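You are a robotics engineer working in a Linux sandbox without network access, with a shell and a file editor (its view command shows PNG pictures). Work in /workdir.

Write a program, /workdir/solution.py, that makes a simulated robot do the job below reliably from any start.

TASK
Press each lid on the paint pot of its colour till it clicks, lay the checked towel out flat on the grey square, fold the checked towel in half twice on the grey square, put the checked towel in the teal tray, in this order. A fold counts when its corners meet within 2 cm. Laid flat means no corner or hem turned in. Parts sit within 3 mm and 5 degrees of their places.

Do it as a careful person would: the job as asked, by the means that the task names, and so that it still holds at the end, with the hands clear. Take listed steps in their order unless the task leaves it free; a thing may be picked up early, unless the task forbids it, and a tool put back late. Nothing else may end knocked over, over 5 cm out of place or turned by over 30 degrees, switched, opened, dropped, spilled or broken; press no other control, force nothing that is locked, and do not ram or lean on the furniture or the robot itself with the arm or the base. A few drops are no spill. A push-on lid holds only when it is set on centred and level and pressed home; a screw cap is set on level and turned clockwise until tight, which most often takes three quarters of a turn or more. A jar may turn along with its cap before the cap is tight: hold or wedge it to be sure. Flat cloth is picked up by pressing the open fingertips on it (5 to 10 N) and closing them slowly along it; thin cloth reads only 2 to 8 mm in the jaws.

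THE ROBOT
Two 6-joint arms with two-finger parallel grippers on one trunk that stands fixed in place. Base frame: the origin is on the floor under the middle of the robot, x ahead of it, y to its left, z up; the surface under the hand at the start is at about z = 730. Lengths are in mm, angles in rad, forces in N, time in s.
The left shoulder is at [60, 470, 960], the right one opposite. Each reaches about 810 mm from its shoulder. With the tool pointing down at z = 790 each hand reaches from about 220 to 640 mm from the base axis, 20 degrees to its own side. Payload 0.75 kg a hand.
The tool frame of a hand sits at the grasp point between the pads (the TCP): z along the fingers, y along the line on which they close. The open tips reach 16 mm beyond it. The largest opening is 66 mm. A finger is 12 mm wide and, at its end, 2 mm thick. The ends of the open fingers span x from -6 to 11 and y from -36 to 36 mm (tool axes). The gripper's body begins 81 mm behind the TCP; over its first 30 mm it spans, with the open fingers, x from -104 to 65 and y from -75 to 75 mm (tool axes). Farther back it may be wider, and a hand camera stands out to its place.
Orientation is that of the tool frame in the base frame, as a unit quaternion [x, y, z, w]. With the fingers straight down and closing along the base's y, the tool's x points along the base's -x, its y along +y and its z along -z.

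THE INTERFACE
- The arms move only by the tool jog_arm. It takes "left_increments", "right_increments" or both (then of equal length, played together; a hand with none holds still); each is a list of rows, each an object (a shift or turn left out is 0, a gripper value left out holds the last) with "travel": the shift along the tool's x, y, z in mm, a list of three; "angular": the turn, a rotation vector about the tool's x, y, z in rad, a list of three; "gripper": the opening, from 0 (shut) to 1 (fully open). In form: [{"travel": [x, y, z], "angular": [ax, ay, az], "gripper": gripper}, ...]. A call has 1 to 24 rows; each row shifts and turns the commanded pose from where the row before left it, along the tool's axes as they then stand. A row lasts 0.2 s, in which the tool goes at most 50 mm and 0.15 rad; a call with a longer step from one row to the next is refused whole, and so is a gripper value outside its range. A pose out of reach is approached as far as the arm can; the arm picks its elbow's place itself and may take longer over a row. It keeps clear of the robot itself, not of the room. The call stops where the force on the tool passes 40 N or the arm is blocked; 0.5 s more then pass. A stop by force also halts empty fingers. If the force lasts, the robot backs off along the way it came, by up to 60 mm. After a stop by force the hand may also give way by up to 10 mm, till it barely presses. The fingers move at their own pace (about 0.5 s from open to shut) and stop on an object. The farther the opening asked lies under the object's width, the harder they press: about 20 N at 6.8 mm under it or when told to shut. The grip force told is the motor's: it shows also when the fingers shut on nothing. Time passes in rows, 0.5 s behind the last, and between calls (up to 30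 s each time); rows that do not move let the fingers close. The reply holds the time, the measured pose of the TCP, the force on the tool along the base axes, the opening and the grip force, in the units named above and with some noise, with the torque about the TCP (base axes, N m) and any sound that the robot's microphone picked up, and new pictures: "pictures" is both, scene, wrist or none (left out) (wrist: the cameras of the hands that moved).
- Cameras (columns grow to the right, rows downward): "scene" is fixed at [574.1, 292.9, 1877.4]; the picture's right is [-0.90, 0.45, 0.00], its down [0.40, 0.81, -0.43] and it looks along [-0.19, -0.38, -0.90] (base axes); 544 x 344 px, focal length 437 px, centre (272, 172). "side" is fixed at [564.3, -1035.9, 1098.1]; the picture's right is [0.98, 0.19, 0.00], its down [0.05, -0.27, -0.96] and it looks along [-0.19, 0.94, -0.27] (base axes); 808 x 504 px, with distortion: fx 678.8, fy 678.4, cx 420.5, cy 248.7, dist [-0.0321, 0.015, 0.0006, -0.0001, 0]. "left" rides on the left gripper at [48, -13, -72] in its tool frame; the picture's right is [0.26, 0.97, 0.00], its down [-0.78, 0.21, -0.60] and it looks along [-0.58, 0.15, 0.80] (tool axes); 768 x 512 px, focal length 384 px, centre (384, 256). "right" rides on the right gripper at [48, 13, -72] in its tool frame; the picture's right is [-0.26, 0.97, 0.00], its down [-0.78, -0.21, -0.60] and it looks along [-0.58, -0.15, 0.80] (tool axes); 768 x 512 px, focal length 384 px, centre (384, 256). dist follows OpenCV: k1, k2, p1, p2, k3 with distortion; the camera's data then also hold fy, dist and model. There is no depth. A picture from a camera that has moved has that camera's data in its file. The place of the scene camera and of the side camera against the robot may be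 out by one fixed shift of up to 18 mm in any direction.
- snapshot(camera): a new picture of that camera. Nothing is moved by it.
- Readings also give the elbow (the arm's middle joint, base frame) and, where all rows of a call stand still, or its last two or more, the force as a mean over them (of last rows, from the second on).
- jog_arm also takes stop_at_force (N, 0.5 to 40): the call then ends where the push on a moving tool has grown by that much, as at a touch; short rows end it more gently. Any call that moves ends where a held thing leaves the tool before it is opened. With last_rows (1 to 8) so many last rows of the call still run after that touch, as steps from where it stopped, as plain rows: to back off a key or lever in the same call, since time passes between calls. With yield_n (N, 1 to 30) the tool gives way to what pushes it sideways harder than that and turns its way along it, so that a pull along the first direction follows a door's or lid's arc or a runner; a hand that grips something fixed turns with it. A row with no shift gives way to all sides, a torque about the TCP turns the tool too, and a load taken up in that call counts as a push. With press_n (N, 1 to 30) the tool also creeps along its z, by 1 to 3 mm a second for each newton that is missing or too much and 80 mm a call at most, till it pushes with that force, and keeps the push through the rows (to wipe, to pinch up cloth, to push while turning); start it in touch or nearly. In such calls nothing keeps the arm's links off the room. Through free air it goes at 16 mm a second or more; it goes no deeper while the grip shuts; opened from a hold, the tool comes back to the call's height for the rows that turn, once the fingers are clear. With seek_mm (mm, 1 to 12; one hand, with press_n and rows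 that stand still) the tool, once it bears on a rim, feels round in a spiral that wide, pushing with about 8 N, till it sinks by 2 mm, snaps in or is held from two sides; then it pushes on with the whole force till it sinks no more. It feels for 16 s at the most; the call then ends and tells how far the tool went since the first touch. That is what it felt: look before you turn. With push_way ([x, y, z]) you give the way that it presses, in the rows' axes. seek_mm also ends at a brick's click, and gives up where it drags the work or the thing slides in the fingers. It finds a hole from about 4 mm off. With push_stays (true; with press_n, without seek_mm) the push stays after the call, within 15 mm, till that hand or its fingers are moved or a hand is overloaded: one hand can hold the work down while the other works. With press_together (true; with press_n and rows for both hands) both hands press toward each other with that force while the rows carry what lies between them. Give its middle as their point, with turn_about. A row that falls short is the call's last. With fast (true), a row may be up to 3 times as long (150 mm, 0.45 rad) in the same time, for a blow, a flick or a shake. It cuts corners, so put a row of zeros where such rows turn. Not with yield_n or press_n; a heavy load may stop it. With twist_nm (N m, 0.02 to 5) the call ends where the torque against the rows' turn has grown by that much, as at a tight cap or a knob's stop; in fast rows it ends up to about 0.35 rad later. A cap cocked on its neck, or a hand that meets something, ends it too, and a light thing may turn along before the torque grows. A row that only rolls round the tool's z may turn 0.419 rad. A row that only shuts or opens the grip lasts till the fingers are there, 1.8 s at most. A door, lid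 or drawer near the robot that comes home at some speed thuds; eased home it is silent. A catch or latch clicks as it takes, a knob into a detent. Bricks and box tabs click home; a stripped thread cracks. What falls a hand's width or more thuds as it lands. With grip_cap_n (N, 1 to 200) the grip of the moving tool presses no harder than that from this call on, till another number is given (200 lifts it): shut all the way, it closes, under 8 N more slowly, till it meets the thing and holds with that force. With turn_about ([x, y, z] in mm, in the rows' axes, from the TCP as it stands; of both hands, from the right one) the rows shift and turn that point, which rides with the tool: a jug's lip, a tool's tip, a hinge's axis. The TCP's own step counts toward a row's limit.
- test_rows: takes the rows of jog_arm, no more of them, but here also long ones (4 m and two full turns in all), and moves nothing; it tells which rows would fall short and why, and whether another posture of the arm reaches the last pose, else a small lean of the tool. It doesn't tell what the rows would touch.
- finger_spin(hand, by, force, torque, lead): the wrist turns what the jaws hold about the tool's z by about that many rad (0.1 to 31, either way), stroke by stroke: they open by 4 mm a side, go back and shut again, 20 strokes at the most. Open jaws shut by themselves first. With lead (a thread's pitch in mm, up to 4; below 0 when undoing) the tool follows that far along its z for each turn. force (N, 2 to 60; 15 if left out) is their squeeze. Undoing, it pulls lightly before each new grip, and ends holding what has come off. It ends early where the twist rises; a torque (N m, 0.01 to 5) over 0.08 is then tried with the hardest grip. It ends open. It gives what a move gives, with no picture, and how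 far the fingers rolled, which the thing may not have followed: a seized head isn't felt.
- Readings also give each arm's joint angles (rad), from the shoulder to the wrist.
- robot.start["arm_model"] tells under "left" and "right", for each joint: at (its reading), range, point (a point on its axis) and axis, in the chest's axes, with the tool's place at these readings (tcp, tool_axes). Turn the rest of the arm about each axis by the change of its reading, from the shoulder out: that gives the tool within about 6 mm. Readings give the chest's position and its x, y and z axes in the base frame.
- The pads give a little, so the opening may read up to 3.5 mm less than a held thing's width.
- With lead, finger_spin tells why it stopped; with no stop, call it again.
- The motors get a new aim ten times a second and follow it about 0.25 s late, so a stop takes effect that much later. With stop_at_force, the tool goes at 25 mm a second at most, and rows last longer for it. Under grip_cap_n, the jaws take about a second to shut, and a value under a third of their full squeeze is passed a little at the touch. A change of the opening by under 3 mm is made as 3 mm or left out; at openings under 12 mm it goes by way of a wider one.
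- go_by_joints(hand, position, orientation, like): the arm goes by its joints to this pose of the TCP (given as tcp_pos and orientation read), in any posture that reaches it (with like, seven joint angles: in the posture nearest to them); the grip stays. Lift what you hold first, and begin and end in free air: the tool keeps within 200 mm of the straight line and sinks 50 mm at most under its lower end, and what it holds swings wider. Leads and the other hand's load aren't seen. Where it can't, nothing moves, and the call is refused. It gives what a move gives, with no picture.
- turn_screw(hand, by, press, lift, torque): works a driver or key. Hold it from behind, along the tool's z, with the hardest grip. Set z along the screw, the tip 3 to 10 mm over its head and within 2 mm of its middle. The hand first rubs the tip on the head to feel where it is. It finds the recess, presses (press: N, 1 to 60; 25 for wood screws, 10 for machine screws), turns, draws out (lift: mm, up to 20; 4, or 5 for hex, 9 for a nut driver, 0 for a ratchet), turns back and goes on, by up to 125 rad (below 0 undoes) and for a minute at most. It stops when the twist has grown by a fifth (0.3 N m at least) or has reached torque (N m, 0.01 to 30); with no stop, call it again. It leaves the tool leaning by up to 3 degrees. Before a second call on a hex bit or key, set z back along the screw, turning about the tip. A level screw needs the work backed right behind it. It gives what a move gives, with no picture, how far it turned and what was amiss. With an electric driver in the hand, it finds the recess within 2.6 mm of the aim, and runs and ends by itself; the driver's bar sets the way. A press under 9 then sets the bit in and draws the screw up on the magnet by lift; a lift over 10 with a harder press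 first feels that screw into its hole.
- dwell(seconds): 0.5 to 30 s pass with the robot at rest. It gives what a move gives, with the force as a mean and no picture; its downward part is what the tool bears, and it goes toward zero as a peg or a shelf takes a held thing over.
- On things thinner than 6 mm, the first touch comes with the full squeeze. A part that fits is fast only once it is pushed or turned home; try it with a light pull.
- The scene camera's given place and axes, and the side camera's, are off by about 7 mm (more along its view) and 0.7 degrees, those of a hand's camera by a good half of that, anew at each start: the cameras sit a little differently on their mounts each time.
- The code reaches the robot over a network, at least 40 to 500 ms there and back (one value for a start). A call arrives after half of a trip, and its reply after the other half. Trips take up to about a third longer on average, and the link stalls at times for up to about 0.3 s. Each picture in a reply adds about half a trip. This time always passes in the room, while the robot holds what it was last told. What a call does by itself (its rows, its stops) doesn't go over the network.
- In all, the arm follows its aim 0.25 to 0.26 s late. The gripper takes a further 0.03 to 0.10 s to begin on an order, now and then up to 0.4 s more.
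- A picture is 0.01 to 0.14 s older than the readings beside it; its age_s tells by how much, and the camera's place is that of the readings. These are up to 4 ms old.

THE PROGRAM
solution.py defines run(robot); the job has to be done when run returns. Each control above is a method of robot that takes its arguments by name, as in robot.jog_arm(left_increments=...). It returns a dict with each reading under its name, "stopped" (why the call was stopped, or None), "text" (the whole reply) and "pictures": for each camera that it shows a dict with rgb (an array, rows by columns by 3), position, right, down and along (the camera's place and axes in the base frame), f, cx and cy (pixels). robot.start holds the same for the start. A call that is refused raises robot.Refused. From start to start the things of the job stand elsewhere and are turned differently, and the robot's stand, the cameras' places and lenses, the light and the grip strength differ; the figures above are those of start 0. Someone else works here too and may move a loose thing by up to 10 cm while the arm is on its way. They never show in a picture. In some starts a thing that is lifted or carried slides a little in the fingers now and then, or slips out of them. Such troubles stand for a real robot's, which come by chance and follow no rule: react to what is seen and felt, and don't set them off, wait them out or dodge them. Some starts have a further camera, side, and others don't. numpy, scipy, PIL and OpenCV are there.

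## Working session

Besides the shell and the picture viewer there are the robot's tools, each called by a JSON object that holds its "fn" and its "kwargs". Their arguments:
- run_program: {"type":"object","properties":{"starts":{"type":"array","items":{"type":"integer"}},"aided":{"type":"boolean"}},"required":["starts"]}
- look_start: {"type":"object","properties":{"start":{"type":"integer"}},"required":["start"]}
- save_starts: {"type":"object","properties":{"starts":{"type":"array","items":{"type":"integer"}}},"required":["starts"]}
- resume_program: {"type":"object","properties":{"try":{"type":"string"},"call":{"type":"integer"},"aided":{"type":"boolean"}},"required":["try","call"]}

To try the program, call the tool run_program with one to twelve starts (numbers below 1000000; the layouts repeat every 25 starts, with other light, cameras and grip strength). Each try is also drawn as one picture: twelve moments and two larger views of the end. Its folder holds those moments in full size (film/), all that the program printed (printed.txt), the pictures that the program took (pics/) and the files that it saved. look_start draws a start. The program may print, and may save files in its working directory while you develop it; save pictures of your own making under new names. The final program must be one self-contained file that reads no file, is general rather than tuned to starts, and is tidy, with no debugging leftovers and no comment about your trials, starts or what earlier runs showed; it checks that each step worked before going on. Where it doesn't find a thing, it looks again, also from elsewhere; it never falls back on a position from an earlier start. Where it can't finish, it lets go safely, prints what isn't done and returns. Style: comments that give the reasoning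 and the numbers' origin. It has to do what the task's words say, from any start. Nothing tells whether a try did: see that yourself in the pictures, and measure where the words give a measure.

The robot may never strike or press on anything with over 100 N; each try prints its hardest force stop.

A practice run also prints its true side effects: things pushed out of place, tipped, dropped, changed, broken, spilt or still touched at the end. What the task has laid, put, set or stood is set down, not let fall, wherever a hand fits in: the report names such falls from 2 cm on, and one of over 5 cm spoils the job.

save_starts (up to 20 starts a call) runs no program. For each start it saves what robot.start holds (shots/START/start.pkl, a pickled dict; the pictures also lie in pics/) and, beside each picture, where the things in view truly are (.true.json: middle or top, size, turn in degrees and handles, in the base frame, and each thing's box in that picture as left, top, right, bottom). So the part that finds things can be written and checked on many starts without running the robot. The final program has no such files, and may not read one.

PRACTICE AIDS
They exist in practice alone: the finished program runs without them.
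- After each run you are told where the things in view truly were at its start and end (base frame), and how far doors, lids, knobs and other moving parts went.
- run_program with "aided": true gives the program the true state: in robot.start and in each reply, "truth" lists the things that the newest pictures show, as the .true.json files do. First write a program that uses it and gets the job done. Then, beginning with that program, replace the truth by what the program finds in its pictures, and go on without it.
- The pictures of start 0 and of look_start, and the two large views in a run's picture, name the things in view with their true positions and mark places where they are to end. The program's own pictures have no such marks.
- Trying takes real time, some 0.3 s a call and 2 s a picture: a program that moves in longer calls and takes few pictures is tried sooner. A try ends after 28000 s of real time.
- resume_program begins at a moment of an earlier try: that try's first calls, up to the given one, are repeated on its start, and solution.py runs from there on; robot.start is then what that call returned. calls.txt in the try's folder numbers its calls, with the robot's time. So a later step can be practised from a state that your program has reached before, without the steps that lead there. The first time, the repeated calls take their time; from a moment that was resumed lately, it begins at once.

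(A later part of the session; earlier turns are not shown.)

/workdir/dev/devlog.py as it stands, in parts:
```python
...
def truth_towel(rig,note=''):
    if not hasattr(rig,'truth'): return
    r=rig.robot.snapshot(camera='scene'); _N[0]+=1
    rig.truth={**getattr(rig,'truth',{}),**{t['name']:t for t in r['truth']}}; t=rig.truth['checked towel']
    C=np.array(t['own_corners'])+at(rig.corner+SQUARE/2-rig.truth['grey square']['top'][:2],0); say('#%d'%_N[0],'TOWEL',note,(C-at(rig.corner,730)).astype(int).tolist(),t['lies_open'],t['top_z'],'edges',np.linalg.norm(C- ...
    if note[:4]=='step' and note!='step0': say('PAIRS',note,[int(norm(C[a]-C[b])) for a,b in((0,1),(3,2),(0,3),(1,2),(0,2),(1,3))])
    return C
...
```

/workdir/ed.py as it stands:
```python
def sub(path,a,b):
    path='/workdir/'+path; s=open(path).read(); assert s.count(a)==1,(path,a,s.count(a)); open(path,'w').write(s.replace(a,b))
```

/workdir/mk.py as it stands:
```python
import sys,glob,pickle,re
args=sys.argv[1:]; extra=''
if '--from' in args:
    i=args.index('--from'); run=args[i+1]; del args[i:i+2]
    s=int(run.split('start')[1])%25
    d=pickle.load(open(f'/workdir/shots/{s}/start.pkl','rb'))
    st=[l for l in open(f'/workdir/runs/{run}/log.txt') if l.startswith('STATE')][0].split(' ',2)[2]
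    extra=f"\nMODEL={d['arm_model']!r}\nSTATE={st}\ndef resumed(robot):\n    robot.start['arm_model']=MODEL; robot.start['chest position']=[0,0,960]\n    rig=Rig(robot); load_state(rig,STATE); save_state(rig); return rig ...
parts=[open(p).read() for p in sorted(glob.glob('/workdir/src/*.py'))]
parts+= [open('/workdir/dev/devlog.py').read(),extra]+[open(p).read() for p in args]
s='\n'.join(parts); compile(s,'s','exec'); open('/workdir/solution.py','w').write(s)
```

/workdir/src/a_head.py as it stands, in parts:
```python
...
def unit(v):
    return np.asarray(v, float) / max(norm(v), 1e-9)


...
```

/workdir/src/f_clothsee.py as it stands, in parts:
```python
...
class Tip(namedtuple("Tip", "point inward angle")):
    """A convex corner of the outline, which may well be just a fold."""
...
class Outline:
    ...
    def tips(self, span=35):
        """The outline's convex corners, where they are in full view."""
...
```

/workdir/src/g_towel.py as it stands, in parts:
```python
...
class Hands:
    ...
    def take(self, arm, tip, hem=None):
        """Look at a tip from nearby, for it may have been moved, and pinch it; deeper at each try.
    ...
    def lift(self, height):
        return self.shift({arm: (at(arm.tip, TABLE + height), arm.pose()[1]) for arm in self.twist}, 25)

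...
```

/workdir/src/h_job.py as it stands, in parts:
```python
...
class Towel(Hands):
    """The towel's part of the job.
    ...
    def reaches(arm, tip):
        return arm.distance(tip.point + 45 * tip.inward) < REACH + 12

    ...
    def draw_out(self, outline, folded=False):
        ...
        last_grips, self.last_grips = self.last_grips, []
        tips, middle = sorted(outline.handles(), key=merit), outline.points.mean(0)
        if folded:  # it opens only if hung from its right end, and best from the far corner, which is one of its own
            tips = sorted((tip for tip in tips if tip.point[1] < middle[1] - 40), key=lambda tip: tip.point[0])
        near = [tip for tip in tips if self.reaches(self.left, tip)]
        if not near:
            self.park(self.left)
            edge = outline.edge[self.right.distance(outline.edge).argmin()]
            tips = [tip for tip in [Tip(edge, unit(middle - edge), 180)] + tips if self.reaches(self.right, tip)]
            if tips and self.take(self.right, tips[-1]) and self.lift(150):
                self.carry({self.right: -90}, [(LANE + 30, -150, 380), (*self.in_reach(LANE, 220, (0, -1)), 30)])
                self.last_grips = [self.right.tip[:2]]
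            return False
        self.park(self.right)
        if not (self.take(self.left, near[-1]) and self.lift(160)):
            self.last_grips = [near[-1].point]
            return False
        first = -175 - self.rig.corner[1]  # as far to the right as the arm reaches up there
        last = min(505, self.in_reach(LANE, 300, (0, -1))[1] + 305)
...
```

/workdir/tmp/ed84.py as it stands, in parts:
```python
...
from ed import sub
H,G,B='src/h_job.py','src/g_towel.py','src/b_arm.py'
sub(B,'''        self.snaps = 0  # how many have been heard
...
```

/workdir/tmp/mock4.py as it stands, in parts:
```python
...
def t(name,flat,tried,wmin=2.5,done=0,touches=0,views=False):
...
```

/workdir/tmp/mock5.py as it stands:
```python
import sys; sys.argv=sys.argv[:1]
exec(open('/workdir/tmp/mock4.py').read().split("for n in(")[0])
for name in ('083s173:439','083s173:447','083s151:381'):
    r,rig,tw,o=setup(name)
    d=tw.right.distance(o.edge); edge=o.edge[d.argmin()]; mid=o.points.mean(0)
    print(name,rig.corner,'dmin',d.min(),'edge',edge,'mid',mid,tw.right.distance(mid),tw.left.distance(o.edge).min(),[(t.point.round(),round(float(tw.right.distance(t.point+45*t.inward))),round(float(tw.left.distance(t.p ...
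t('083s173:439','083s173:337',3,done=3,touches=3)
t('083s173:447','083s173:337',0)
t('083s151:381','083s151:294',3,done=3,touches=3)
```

```bash
cd /workdir; python3 - <<'E'
from ed import sub
sub('src/h_job.py',"""            tips = [tip for tip in [Tip(edge, unit(middle - edge), 180)] + tips if self.reaches(self.right, tip)]
            if tips and self.take(self.right, tips[-1]) and self.lift(150):
""","""            tips = [Tip(edge, unit(middle - edge), 180)] + [tip for tip in tips if self.reaches(self.right, tip)]
            if self.take(self.right, tips[-1]) and self.lift(150):
""")
E
python3 tmp/mock5.py 2>&1 | tail -22
cat > dev/e47.py <<'E'
PATIENCE,AFRESH=720,290
def run(robot):
    rig=resumed(robot); T=Towel(rig); T.moved=True
    rig.truth={t['name']:t for t in robot.snapshot(camera='scene')['truth']}
    _bc=T.bent_corners
    def bc(o,most):
        truth_towel(rig,'before views'); return _bc(o,most)
    T.bent_corners=bc
    try: T.run(); print('done')
    except Unfinished as e: print('stopped',e)
    truth_towel(rig,'step3'); print('t',rig.time)
E
python3 mk.py dev/e47.py --from 080_start116; grep -n "^#21[0-9] \|^#20[5-9] " runs/080_start116/log.txt | cut -c1-200; cat runs/082_start116/calls.txt | sed -n 214,220p
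```

```text
== 083s173:439
SHAPE [137.5 197.5] off [-55.4   1.7  20.4   7.8] dent 31.6 wave 24.6 area 0.85 [ 245.9 -194. ] [420.5   2.4]
HEMS 0.21 0 pulls 0 lays 0
TIP [ 281.6 -145.4] Tip 39  shift [0. 0.]
PINCH right [ 319.2 -115. ] twist 0 2.5 0.0
(150, 230)
  t 29
== 083s173:447
HEMS 0.21 0 pulls 0 lays 0
TIP [ 283.6 -155.6] Tip 43  shift [0. 0.]
PINCH right [ 319.2 -123.3] twist 0 2.5 0.0
(150, 230)
  t 29
== 083s151:381
SHAPE [137.5 197.5] off [-13.3 -26.7  -1.5  19.6] dent 18.0 wave 15.2 area 0.93 [ 324.5 -243.5] [474.5 -47.3]
LAG [21.3 11.6] True 3
NEAT [21.3 11.6] even 0.64
HEMS 0.23 0 pulls 0 lays 0
TIP [ 470.9 -242.6] Tip 134  shift [0. 4.]
PINCH right [ 444.6 -206.6] twist 45 2.5 0.1
(150, 230)
  t 37
287:#205 TOWEL step0 [[279, 3, 1], [9, 34, 16], [28, 407, 6], [293, 395, 1]] 0.98 746.0 edges [272.2 373.6 265.3 392.2]
288:#206 find/park/travel r t=391/935 [ 306.2 -415.5  981.1] roll 1.0 lean 1 F [3 0 2] w 66.0 0.1 
289:#207 outline/view_of/travel l t=397/941 [ 345.6  144.  1064.3] roll 0.5 lean 1 F [ 0  0 -2] w 66.0 0.0 
290:#208 outline/view_of/travel l t=398/943 [ 321.4  146.4 1097.7] roll 0.2 lean 1 F [ 0  0 -3] w 66.0 0.1 
291:#209 outline/view_of/look l t=399/945 [ 320.9  146.5 1098.5] roll 0.1 lean 1 F [ 0  0 -2] w 66.0 0.1 
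292:#210 outline/view_of/travel l t=401/947 [ 197.    90.9 1098.6] roll 0.3 lean 0 F [ 2 -5  4] w 66.0 0.1 
293:#211 outline/view_of/look l t=402/949 [ 196.    91.  1098.2] roll 0.3 lean 0 F [ 3 -5  3] w 66.0 0.2 
294:#212 outline/view_of/travel l t=404/951 [ 375.3   24.6 1059.8] roll -14.7 lean 20 F [-1  2 -1] w 66.0 0.0 
295:#213 outline/view_of/look l t=405/953 [ 376.7   23.3 1059.9] roll -15.1 lean 20 F [-1  2  0] w 66.0 0.0 
296:#214 outline/view_of/travel l t=407/956 [ 232.2   -8.5 1065.7] roll -17.6 lean 20 F [ 2 -6  3] w 66.0 0.1 
297:#215 outline/view_of/look l t=408/958 [ 231.5   -8.  1065.3] roll -17.5 lean 20 F [ 2 -7  2] w 66.0 0.1 
301:#216 raise_middle/hover/travel l t=412/963 [402.  271.  774.6] roll -0.7 lean 1 F [ 0 -1  2] w 51.0 0.1 
302:#217 fold_lengthwise/raise_middle/look l t=413/966 [401.6 271.2 772.2] roll -0.7 lean 1 F [ 0 -1  2] w 51.0 0.0 
303:#218 raise_middle/pinch/touch l t=415/968 [400.  277.6 746. ] roll -0.1 lean 0 F [1 0 2] w 51.0 0.1 
304:#219 raise_middle/pinch/touch l t=416/970 [399.1 279.2 733.6] roll -0.1 lean 0 F [0 0 3] w 48.4 0.1 
214 404.8 s jog_arm
215 406.7 s jog_arm
216 407.6 s jog_arm
217 407.9 s snapshot
218 408.2 s snapshot
219 410.6 s jog_arm
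220 411.6 s jog_arm
```

{"fn": "resume_program", "kwargs": {"try": "080_start116", "call": 216, "aided": true}}

```text
start 116: the program ran to its end; ended at 1017 s after 341 calls; force stops 0; side effects: none; picture: runs/084_start116/film.png
truly, at the start (base frame, mm): four-pot paint set middle [399.0, -514.0, 750.0], turned -94.0 degrees; blue paint lid middle [512.0, -443.0, 735.0], turned 83.0 degrees; yellow paint lid middle [450.0, -326.0, 735.0], turned -90.0 degrees; purple paint lid middle [289.0, -373.0, 735.0], turned -67.0 degrees; orange paint lid middle [448.0, -398.0, 735.0], turned -88.0 degrees; checked towel middle [339.0, -205.0, 750.0], its own corners [[239.0, -98.0, 731.0], [266.0, -152.0, 731.0], [435.0, -288.0, 731.0], [433.0, -186.0, 761.0]], 23% lying open; grey square top [480.0, 195.0, 730.0], turned -90.0 degrees; towel tray top [622.0, -260.0, 734.0], turned -90.0 degrees; teal tray middle [622.0, -260.0, 742.0], turned -90.0 degrees
truly, at the end (base frame, mm): four-pot paint set middle [395.0, -514.0, 750.0], turned -94.0 degrees; blue paint lid middle [315.0, -508.0, 769.0], turned 71.0 degrees; yellow paint lid middle [368.0, -512.0, 769.0], turned -42.0 degrees; purple paint lid middle [422.0, -516.0, 769.0], turned -90.0 degrees; orange paint lid middle [476.0, -519.0, 769.0], turned -106.0 degrees; checked towel middle [345.0, 44.0, 734.0], its own corners [[407.0, -51.0, 732.0], [406.0, -48.0, 731.0], [393.0, -49.0, 747.0], [406.0, -54.0, 748.0]], 27% lying open; grey square top [480.0, 195.0, 730.0], turned -90.0 degrees; towel tray top [622.0, -260.0, 734.0], turned -90.0 degrees; teal tray middle [622.0, -260.0, 742.0], turned -90.0 degrees
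truly, parts that move: second window handle turns from 0 (shut) to 90 (open) degrees: 0 at the start, 0 to 0 on the way, 0 at the end
stopped the towel does not come out neatly
t 1016.0
```

```bash
cd /workdir; grep -v "^#[0-9]* [a-z_]*/\|^#[0-9]* [a-z_]* [lr] t=" runs/084_start116/log.txt | cut -c1-210; grep -c . runs/084_start116/log.txt; grep STOP runs/084_start116/log.txt | cut -c1-200
```

```text
STATE 0 {'corner': [237.91, -86.31], 'scene': [236.0, -86.0], 'left': [-0.00694, -0.00019, -0.00647, 0.03649, -0.02797, -0.01803, -0.0003, 0.00487, 0.001, 1.0898, -5.14179, -3.58683, 2.29531, 2.58483, 0.76287],
TRAY [ 390. -176.] 90.0
OUTLINE 8 106735 [([299, 396], 1), ([278, 0], 1), ([6, 27], 2), ([28, 406], 3)]
#9 TOWEL before views [[279, 3, 1], [8, 34, 16], [27, 407, 6], [293, 395, 1]] 0.98 746.0 edges [272.2 373.6 265.3 392.2]
SHAPE [275. 395.] off [-17.3  -0.2  -5.4   3.2] dent 15.3 wave 9.9 area 0.98 [3.3 1. ] [301.8 407.5]
SHAPE [275. 395.] off [-17.3  -0.2  -5.4   3.2] dent 15.3 wave 9.9 area 0.98 [3.3 1. ] [301.8 407.5]
OUTLINE 11 99882 [([30, 404], 1), ([10, 3], 8)]
DENT 1 0 3.2
OUTLINE 13 51790 [([298, 392], 1), ([269, -6], 9)]
DENT 1 1 5.2
OUTLINE 15 99895 [([15, 33], 10), ([31, 415], 9)]
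DENT 0 0 14.0
OUTLINE 17 59604 [([279, 5], 1), ([289, 403], 9)]
DENT 0 1 0.2
SHAPE [275. 395.] off [-17.3  -0.2  -5.4   3.2] dent 15.3 wave 9.9 area 0.98 [3.3 1. ] [301.8 407.5]
HEMS 0.98 2 pulls 0 lays 0
SHAPE [275. 395.] off [-17.3  -0.2  -5.4   3.2] dent 15.3 wave 9.9 area 0.98 [3.3 1. ] [301.8 407.5]
SWEEP left [ 3.8 25.5] 14.006258555096975
#25 TOWEL step0 [[280, 4, 1], [10, 28, 11], [27, 407, 6], [293, 395, 1]] 0.97 741.0 edges [270.3 379.4 265.3 391.2]
OUTLINE 33 106445 [([9, 23], 0), ([297, 396], 1), ([278, 0], 3), ([27, 406], 3)]
#34 TOWEL before views [[280, 4, 1], [10, 28, 11], [27, 407, 6], [293, 395, 1]] 0.97 741.0 edges [270.3 379.4 265.3 391.2]
SHAPE [275. 395.] off [-14.2  -4.7  -7.2   4.1] dent 15.1 wave 11.0 area 0.98 [9.5 1. ] [301.9 409. ]
SHAPE [275. 395.] off [-14.2  -4.7  -7.2   4.1] dent 15.1 wave 11.0 area 0.98 [9.5 1. ] [301.9 409. ]
OUTLINE 36 100134 [([30, 404], 1), ([12, 6], 8)]
DENT 1 0 3.1
OUTLINE 38 50458 [([298, 392], 1), ([270, -7], 9)]
DENT 1 1 5.1
OUTLINE 40 100156 [([11, 26], 1), ([31, 416], 9)]
DENT 0 0 8.0
OUTLINE 42 61537 [([280, 6], 2), ([289, 403], 9)]
DENT 0 1 0.2
SHAPE [275. 395.] off [-14.2  -4.7  -7.2   4.1] dent 15.1 wave 11.0 area 0.98 [9.5 1. ] [301.9 409. ]
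HEMS 0.98 2 pulls 0 lays 0
SHAPE [275. 395.] off [-14.2  -4.7  -7.2   4.1] dent 15.1 wave 11.0 area 0.98 [9.5 1. ] [301.9 409. ]
PULL [33.2 44.7] [297.6 396.4] slack 9.92953335662952 other 3.6464492685977916
#55 TOWEL step0 [[289, 14, 1], [14, 33, 10], [34, 419, 2], [305, 408, 1]] 1.0 740.0 edges [274.8 386.6 270.2 394.3]
OUTLINE 64 108915 [([309, 409], 1), ([36, 419], 1), ([12, 29], 1), ([287, 10], 2)]
#65 TOWEL before views [[289, 14, 1], [14, 33, 10], [34, 419, 2], [305, 408, 1]] 1.0 740.0 edges [274.8 386.6 270.2 394.3]
SHAPE [275. 395.] off [-3.9  0.5 -0.2 -0.2] dent 8.3 wave 4.2 area 1.00 [12.8 13. ] [309. 421.]
SHAPE [275. 395.] off [-3.9  0.5 -0.2 -0.2] dent 8.3 wave 4.2 area 1.00 [12.8 13. ] [309. 421.]
OUTLINE 67 102341 [([38, 418], 1), ([16, 11], 8)]
DENT 1 0 2.3
OUTLINE 69 51610 [([311, 406], 0), ([288, 5], 9)]
DENT 1 1 4.2
OUTLINE 71 101040 [([13, 31], 1), ([37, 420], 10)]
DENT 0 0 7.2
OUTLINE 73 60171 [([290, 15], 0), ([304, 414], 9)]
DENT 0 1 1.6
SHAPE [275. 395.] off [-3.9  0.5 -0.2 -0.2] dent 8.3 wave 4.2 area 1.00 [12.8 13. ] [309. 421.]
HALFWAY 4.9
MIDDLE left first -3.0 tip -0.4
#81 TOWEL pinched [[291, 18, 1], [15, 34, 10], [60, 427, 2], [285, 412, 1]] 0.94 749.0 edges [275.6 395.6 224.5 394. ]
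PINCH left [171.9 378.3] twist 0 2.2 16.3
MIDDLE right first 2.5 tip -3.4
#89 TOWEL pinched [[271, 17, 1], [39, 37, 11], [74, 429, 2], [285, 412, 1]] 0.86 772.0 edges [232.1 393.7 210.7 395.2]
PINCH right [157.1  57.8] twist 0 2.2 16.8
#92 TOWEL hanging [[160, 21, 21], [141, 27, 23], [158, 419, 24], [178, 414, 20]] 0.13 888.0 edges [ 20.  392.4  21.  393.4]
#100 TOWEL step1 [[168, 28, 3], [156, 29, 1], [159, 426, 1], [169, 422, 1]] 0.5 749.0 edges [ 12.2 397.   10.8 394. ]
PAIRS step1 [12, 10, 394, 397, 398, 393]
OUTLINE 105 52935 [([170, 24], 2), ([174, 426], 2), ([35, 35], 8), ([39, 425], 8)]
SHAPE [137.5 395. ] off [-3.5 -6.3  2.4 -3.1] dent 12.8 wave 7.6 area 0.97 [34. 28.] [180. 427.]
ENDS 0 [-3.1  2.5] hidden -2
ENDS 1 [1.2 6.8] hidden -4
PINCH left [111.6 382.4] twist 90 4.2 17.5
#119 TOWEL hooked [[168, 26, 3], [156, 27, 1], [154, 32, 20], [162, 22, 17]] 0.26 762.0 edges [12.2 19.7 13.2 15.7]
#126 TOWEL step2 [[173, 26, 3], [160, 26, 1], [160, 28, 15], [167, 21, 15]] 0.26 760.0 edges [13.2 14.1  9.9 14.3]
PAIRS step2 [13, 9, 14, 14, 17, 16]
OUTLINE 128 28093 [([187, 222], 1), ([170, 16], 5), ([43, 23], 8), ([47, 223], 8)]
SHAPE [137.5 197.5] off [ 1.6 -3.4  9.  -0.2] dent 5.6 wave 3.9 area 1.03 [39.8 17.5] [188.  227.4]
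LAG [ 6.  10.3] False 0
#137 TOWEL step2 [[175, 20, 1], [163, 21, 1], [150, 32, 78], [170, 14, 13]] 0.26 808.0 edges [12.  78.9 70.3 14.3]
PAIRS step2 [12, 70, 14, 78, 81, 15]
OUTLINE 139 28156 [([180, 17], 2), ([182, 215], 5), ([43, 11], 6), ([48, 214], 8)]
SHAPE [137.5 197.5] off [ 4.3 -3.8  8.4 -0.2] dent 5.2 wave 1.9 area 1.04 [41.9 10. ] [187.5 217. ]
LAG [10.  -2.2] False 1
#148 TOWEL step2 [[177, 9, 1], [166, 11, 1], [174, 17, 21], [174, 2, 10]] 0.26 754.0 edges [11.2 22.4 18.6 11.8]
PAIRS step2 [11, 18, 11, 22, 21, 15]
OUTLINE 150 28057 [([182, 205], 3), ([180, 7], 4), ([46, 3], 6), ([55, 207], 8)]
SHAPE [137.5 197.5] off [ 2.3 -3.5  9.8 -0.3] dent 8.5 wave 4.3 area 1.03 [44.9 -1.7] [191.  209.5]
LAG [ 9.2 -1.5] False 2
SHAPE [137.5 197.5] off [ 2.3 -3.5  9.8 -0.3] dent 8.5 wave 4.3 area 1.03 [44.9 -1.7] [191.  209.5]
NEAT [ 9.2 -1.5] even 0.75
#151 TOWEL before views [[177, 9, 1], [166, 11, 1], [174, 17, 21], [174, 2, 10]] 0.26 754.0 edges [11.2 22.4 18.6 11.8]
HEMS 0.26 0 pulls 0 lays 0
OUTLINE 154 17907 [([180, 6], 5), ([40, 1], 8)]
TIP [180.8   6.4] Corner 132  shift [0. 0.]
PINCH left [153.5  36.3] twist 0 3.2 17.5
#167 TOWEL drawn [[122, 67, 4], [143, 237, 1], [84, 538, 31], [120, 390, 1]] 0.45 765.0 edges [171.3 308.2 155.2 323. ]
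OUTLINE 169 50472 [([118, 70], 6), ([32, 133], 11)]
OUTLINE 171 47110 [([119, 70], 5), ([15, 413], 11)]
TIP [119.8  70.2] Corner 106  shift [-4.  2.]
PINCH right [104.2 112.4] twist 0 3.0 16.8
TAUT 443 [10.2 10.8 11.  11.8 13.4 15.2]
EARS mirror [-34.  44.] [256.  44.] 90
OUTLINE 192 58266 [([86, 326], 2), ([89, 169], 3)]
#193 TOWEL ears [[300, 23, 6], [91, 174, 16], [246, 505, 16], [87, 330, 8]] 0.54 747.0 edges [257.2 365.5 236.6 373.1]
EAR True [(345, 'Corner', True)] [(223, False)]
OUTLINE 195 33761 [([89, 171], 3)]
TIP [ 89.8 171.2] Corner 58 hem shift [0. 0.]
PINCH right [136.1 177.9] twist 0 2.4 16.6
TAUT 332 [11.2 10.   9.8 16.6]
#208 TOWEL hem [[144, 7, 82], [113, 31, 304], [111, 410, 307], [133, 395, 83]] 0.12 1051.0 edges [225.4 379.  225.6 388.2]
LAY True 288.0 -32.0 52 back E farther 0
#214 TOWEL laid [[183, -4, 1], [-49, 27, 47], [-28, 392, -66], [185, 388, 1]] 0.81 786.0 edges [239.5 382.7 224.3 392. ]
OUTLINE 216 52935 [([185, 387], 2), ([2, 393], 10)]
BODY 320.0 [143.3 226. ] 215.36291996932846
#227 TOWEL step0 [[285, -8, 1], [19, 31, 19], [44, 404, 8], [311, 385, 1]] 0.97 749.0 edges [268.5 374.  266.8 393.9]
OUTLINE 235 107163 [([43, 405], 1), ([311, 382], 2), ([285, -11], 2), ([16, 23], 3)]
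#236 TOWEL before views [[285, -8, 1], [19, 31, 19], [44, 404, 8], [311, 385, 1]] 0.97 749.0 edges [268.5 374.  266.8 393.9]
SHAPE [275. 395.] off [-18.7   2.2  -2.4   1.5] dent 10.8 wave 9.8 area 0.99 [ 14.  -12.5] [313.9 405.4]
SHAPE [275. 395.] off [-18.7   2.2  -2.4   1.5] dent 10.8 wave 9.8 area 0.99 [ 14.  -12.5] [313.9 405.4]
SHAPE [275. 395.] off [-18.7   2.2  -2.4   1.5] dent 10.8 wave 9.8 area 0.99 [ 14.  -12.5] [313.9 405.4]
HEMS 0.99 2 pulls 0 lays 0
SHAPE [275. 395.] off [-18.7   2.2  -2.4   1.5] dent 10.8 wave 9.8 area 0.99 [ 14.  -12.5] [313.9 405.4]
DRAG
#243 TOWEL step0 [[303, 22, 1], [36, 49, 19], [53, 432, 8], [325, 416, 1]] 0.99 749.0 edges [268.  383.5 271.6 394.6]
OUTLINE 249 108666 [([53, 433], 1), ([324, 413], 1), ([304, 16], 2), ([35, 39], 4)]
#250 TOWEL before views [[303, 22, 1], [36, 49, 19], [53, 432, 8], [325, 416, 1]] 0.99 749.0 edges [268.  383.5 271.6 394.6]
SHAPE [275. 395.] off [-0.5  0.1 -1.  -5.3] dent 10.9 wave 4.6 area 1.00 [30.5 17.5] [326.  434.5]
SHAPE [275. 395.] off [-0.5  0.1 -1.  -5.3] dent 10.9 wave 4.6 area 1.00 [30.5 17.5] [326.  434.5]
OUTLINE 252 103835 [([54, 432], 1), ([36, 14], 8)]
DENT 1 0 2.8
OUTLINE 254 54283 [([327, 410], 0), ([299, 6], 8)]
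DENT 1 1 1.0
OUTLINE 256 102179 [([42, 46], 10), ([55, 442], 8)]
DENT 0 0 15.8
OUTLINE 258 60864 [([305, 21], 1), ([324, 422], 8)]
DENT 0 1 3.1
SHAPE [275. 395.] off [-0.5  0.1 -1.  -5.3] dent 10.9 wave 4.6 area 1.00 [30.5 17.5] [326.  434.5]
HEMS 1.0 2 pulls 1 lays 0
SHAPE [275. 395.] off [-0.5  0.1 -1.  -5.3] dent 10.9 wave 4.6 area 1.00 [30.5 17.5] [326.  434.5]
SWEEP left [28.2 39.6] 15.830784760412243
#266 TOWEL step0 [[303, 22, 1], [33, 48, 13], [53, 432, 8], [325, 416, 1]] 0.98 743.0 edges [270.5 384.6 271.6 394.6]
OUTLINE 272 108105 [([31, 43], 0), ([53, 433], 1), ([324, 413], 1), ([303, 16], 3)]
#273 TOWEL before views [[303, 22, 1], [33, 48, 13], [53, 432, 8], [325, 416, 1]] 0.98 743.0 edges [270.5 384.6 271.6 394.6]
SHAPE [275. 395.] off [-5.  -1.2  0.6 -4.4] dent 6.7 wave 4.2 area 1.00 [32. 19.] [326.  433.9]
SHAPE [275. 395.] off [-5.  -1.2  0.6 -4.4] dent 6.7 wave 4.2 area 1.00 [32. 19.] [326.  433.9]
OUTLINE 275 102849 [([54, 432], 1), ([35, 22], 8)]
DENT 1 0 3.0
OUTLINE 277 55023 [([327, 410], 0), ([300, 6], 8)]
DENT 1 1 1.7
OUTLINE 279 100741 [([33, 46], 1), ([55, 442], 9)]
DENT 0 0 10.0
OUTLINE 281 61409 [([305, 22], 1), ([322, 423], 9)]
DENT 0 1 2.6
SHAPE [275. 395.] off [-5.  -1.2  0.6 -4.4] dent 6.7 wave 4.2 area 1.00 [32. 19.] [326.  433.9]
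HALFWAY 4.9
MIDDLE left first -2.8 tip -0.6
#289 TOWEL pinched [[304, 30, 1], [32, 58, 12], [91, 446, 8], [304, 424, 1]] 0.92 749.0 edges [272.7 392.5 213.3 394. ]
PINCH left [186.4 389.5] twist 0 2.2 17.2
MIDDLE right first 2.5 tip -2.6
#297 TOWEL pinched [[285, 31, 1], [55, 54, 13], [91, 443, 9], [303, 425, 1]] 0.86 769.0 edges [230.5 390.7 211.9 394.4]
PINCH right [171.8  66.3] twist 0 2.4 17.3
#300 TOWEL hanging [[173, 33, 23], [153, 41, 26], [176, 429, 22], [183, 422, 19]] 0.13 887.0 edges [ 21.7 388.7  10.3 389.1]
#308 TOWEL step1 [[171, 34, 2], [170, 37, 1], [156, 432, 1], [171, 428, 1]] 0.5 749.0 edges [  3.3 395.2  15.5 394. ]
PAIRS step1 [3, 15, 394, 395, 398, 391]
OUTLINE 313 52618 [([173, 28], 2), ([41, 40], 8), ([169, 427], 10), ([41, 428], 8)]
SHAPE [137.5 395. ] off [-7.2 -5.3  6.5 -5.2] dent 13.0 wave 6.0 area 0.97 [40.4 32.5] [183.5 434.5]
ENDS 0 [-5.2  6. ] hidden -1
ENDS 1 [7.9 4.8] hidden -3
PINCH left [111.1 388.9] twist 90 3.8 17.2
#327 TOWEL hooked [[172, 34, 2], [170, 37, 1], [154, 39, 21], [170, 32, 18]] 0.27 751.0 edges [ 3.7 25.7 17.7 16.2]
#334 TOWEL step2 [[176, 34, 2], [175, 37, 1], [162, 36, 17], [175, 31, 18]] 0.27 749.0 edges [ 3.3 20.6 14.  16.3]
PAIRS step2 [3, 13, 16, 20, 20, 18]
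OUTLINE 338 28995 [([193, 231], 1), ([177, 28], 4), ([41, 37], 9), ([50, 231], 9)]
#339 TOWEL step3 [[176, 34, 2], [175, 37, 1], [162, 36, 17], [175, 31, 18]] 0.27 749.0 edges [ 3.3 20.6 14.  16.3]
PAIRS step3 [3, 13, 16, 20, 20, 18]
510
```

View /workdir/runs/084_start116/film.png

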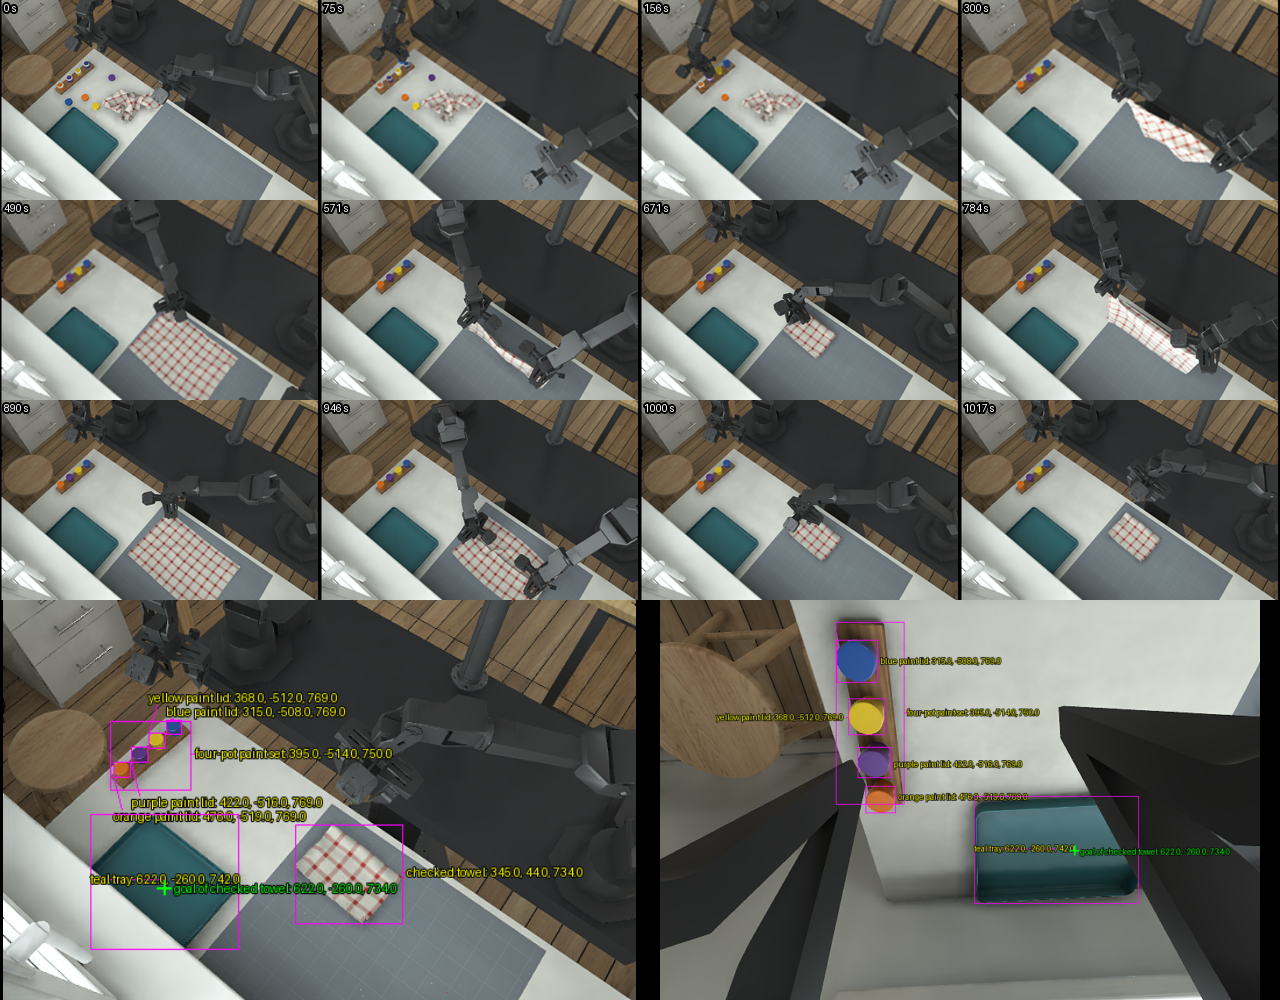

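```bash
cd /workdir; for d in runs/083_start* runs/084_start116 runs/080_start1{16,22,29,46,48}; do echo $d $(grep -o "t=[0-9]*/[0-9]*" $d/log.txt | sed -n '1p;100p;200p;300p;$p') pics $(ls $d/pics | wc -l) $(stat -c %y $d/log.txt | cut -c12-19); done; grep -n "say(\|trace(\|debug(\|debug_view(\|truth_towel(\|save_state(" src/*.py | grep -v ":\s*\(say\|trace\|debug\|debug_view\|truth_towel\|save_state\)(" | cut -c1-170
```

```text
runs/083_start150 t=3/6 t=201/686 t=405/1488 t=558/2167 t=1251/5080 pics 308 16:17:33
runs/083_start151 t=3/6 t=202/476 t=401/1194 t=540/1904 t=1236/5049 pics 310 16:17:01
runs/083_start152 t=3/6 t=185/500 t=332/1457 t=478/2057 t=1224/5009 pics 336 16:14:29
runs/083_start153 t=3/7 t=200/494 t=375/1505 t=540/2181 t=1246/4368 pics 336 16:05:41
runs/083_start155 t=3/6 t=198/542 t=364/1635 t=526/2515 t=1130/4817 pics 286 16:11:17
runs/083_start158 t=3/7 t=214/520 t=409/1538 t=590/2535 t=884/3485 pics 188 15:50:58
runs/083_start164 t=4/7 t=215/567 t=420/1793 t=610/2807 t=1002/4012 pics 204 15:57:51
runs/083_start167 t=3/6 t=203/557 t=390/1597 t=556/2565 t=1264/5188 pics 318 16:17:28
runs/083_start168 t=3/6 t=201/530 t=420/1437 t=582/2400 t=947/3746 pics 234 15:53:24
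runs/083_start170 t=3/7 t=172/490 t=341/1544 t=488/2433 t=1319/5729 pics 332 16:26:29
runs/083_start173 t=3/6 t=172/437 t=332/1466 t=483/2095 t=1216/3898 pics 514 15:57:55
runs/083_start174 t=4/7 t=184/448 t=349/1422 t=511/2323 t=1226/5227 pics 296 16:20:05
runs/084_start116 t=411/1338 t=593/1920 t=768/2516 t=949/3030 t=1016/3229 pics 196 17:35:13
runs/080_start116 t=3/4 t=192/313 t=354/813 t=520/1296 t=1285/3355 pics 300 13:04:57
runs/080_start122 t=3/5 t=179/313 t=348/926 t=518/1531 t=953/2869 pics 228 12:56:05
runs/080_start129 t=3/3 t=188/309 t=371/920 t=551/1494 t=885/2393 pics 212 12:48:59
runs/080_start146 t=3/4 t=211/337 t=363/827 t=523/1207 t=627/1518 pics 158 12:34:22
runs/080_start148 t=3/4 t=202/342 t=382/895 t=551/1305 t=1261/3411 pics 300 13:05:09
```

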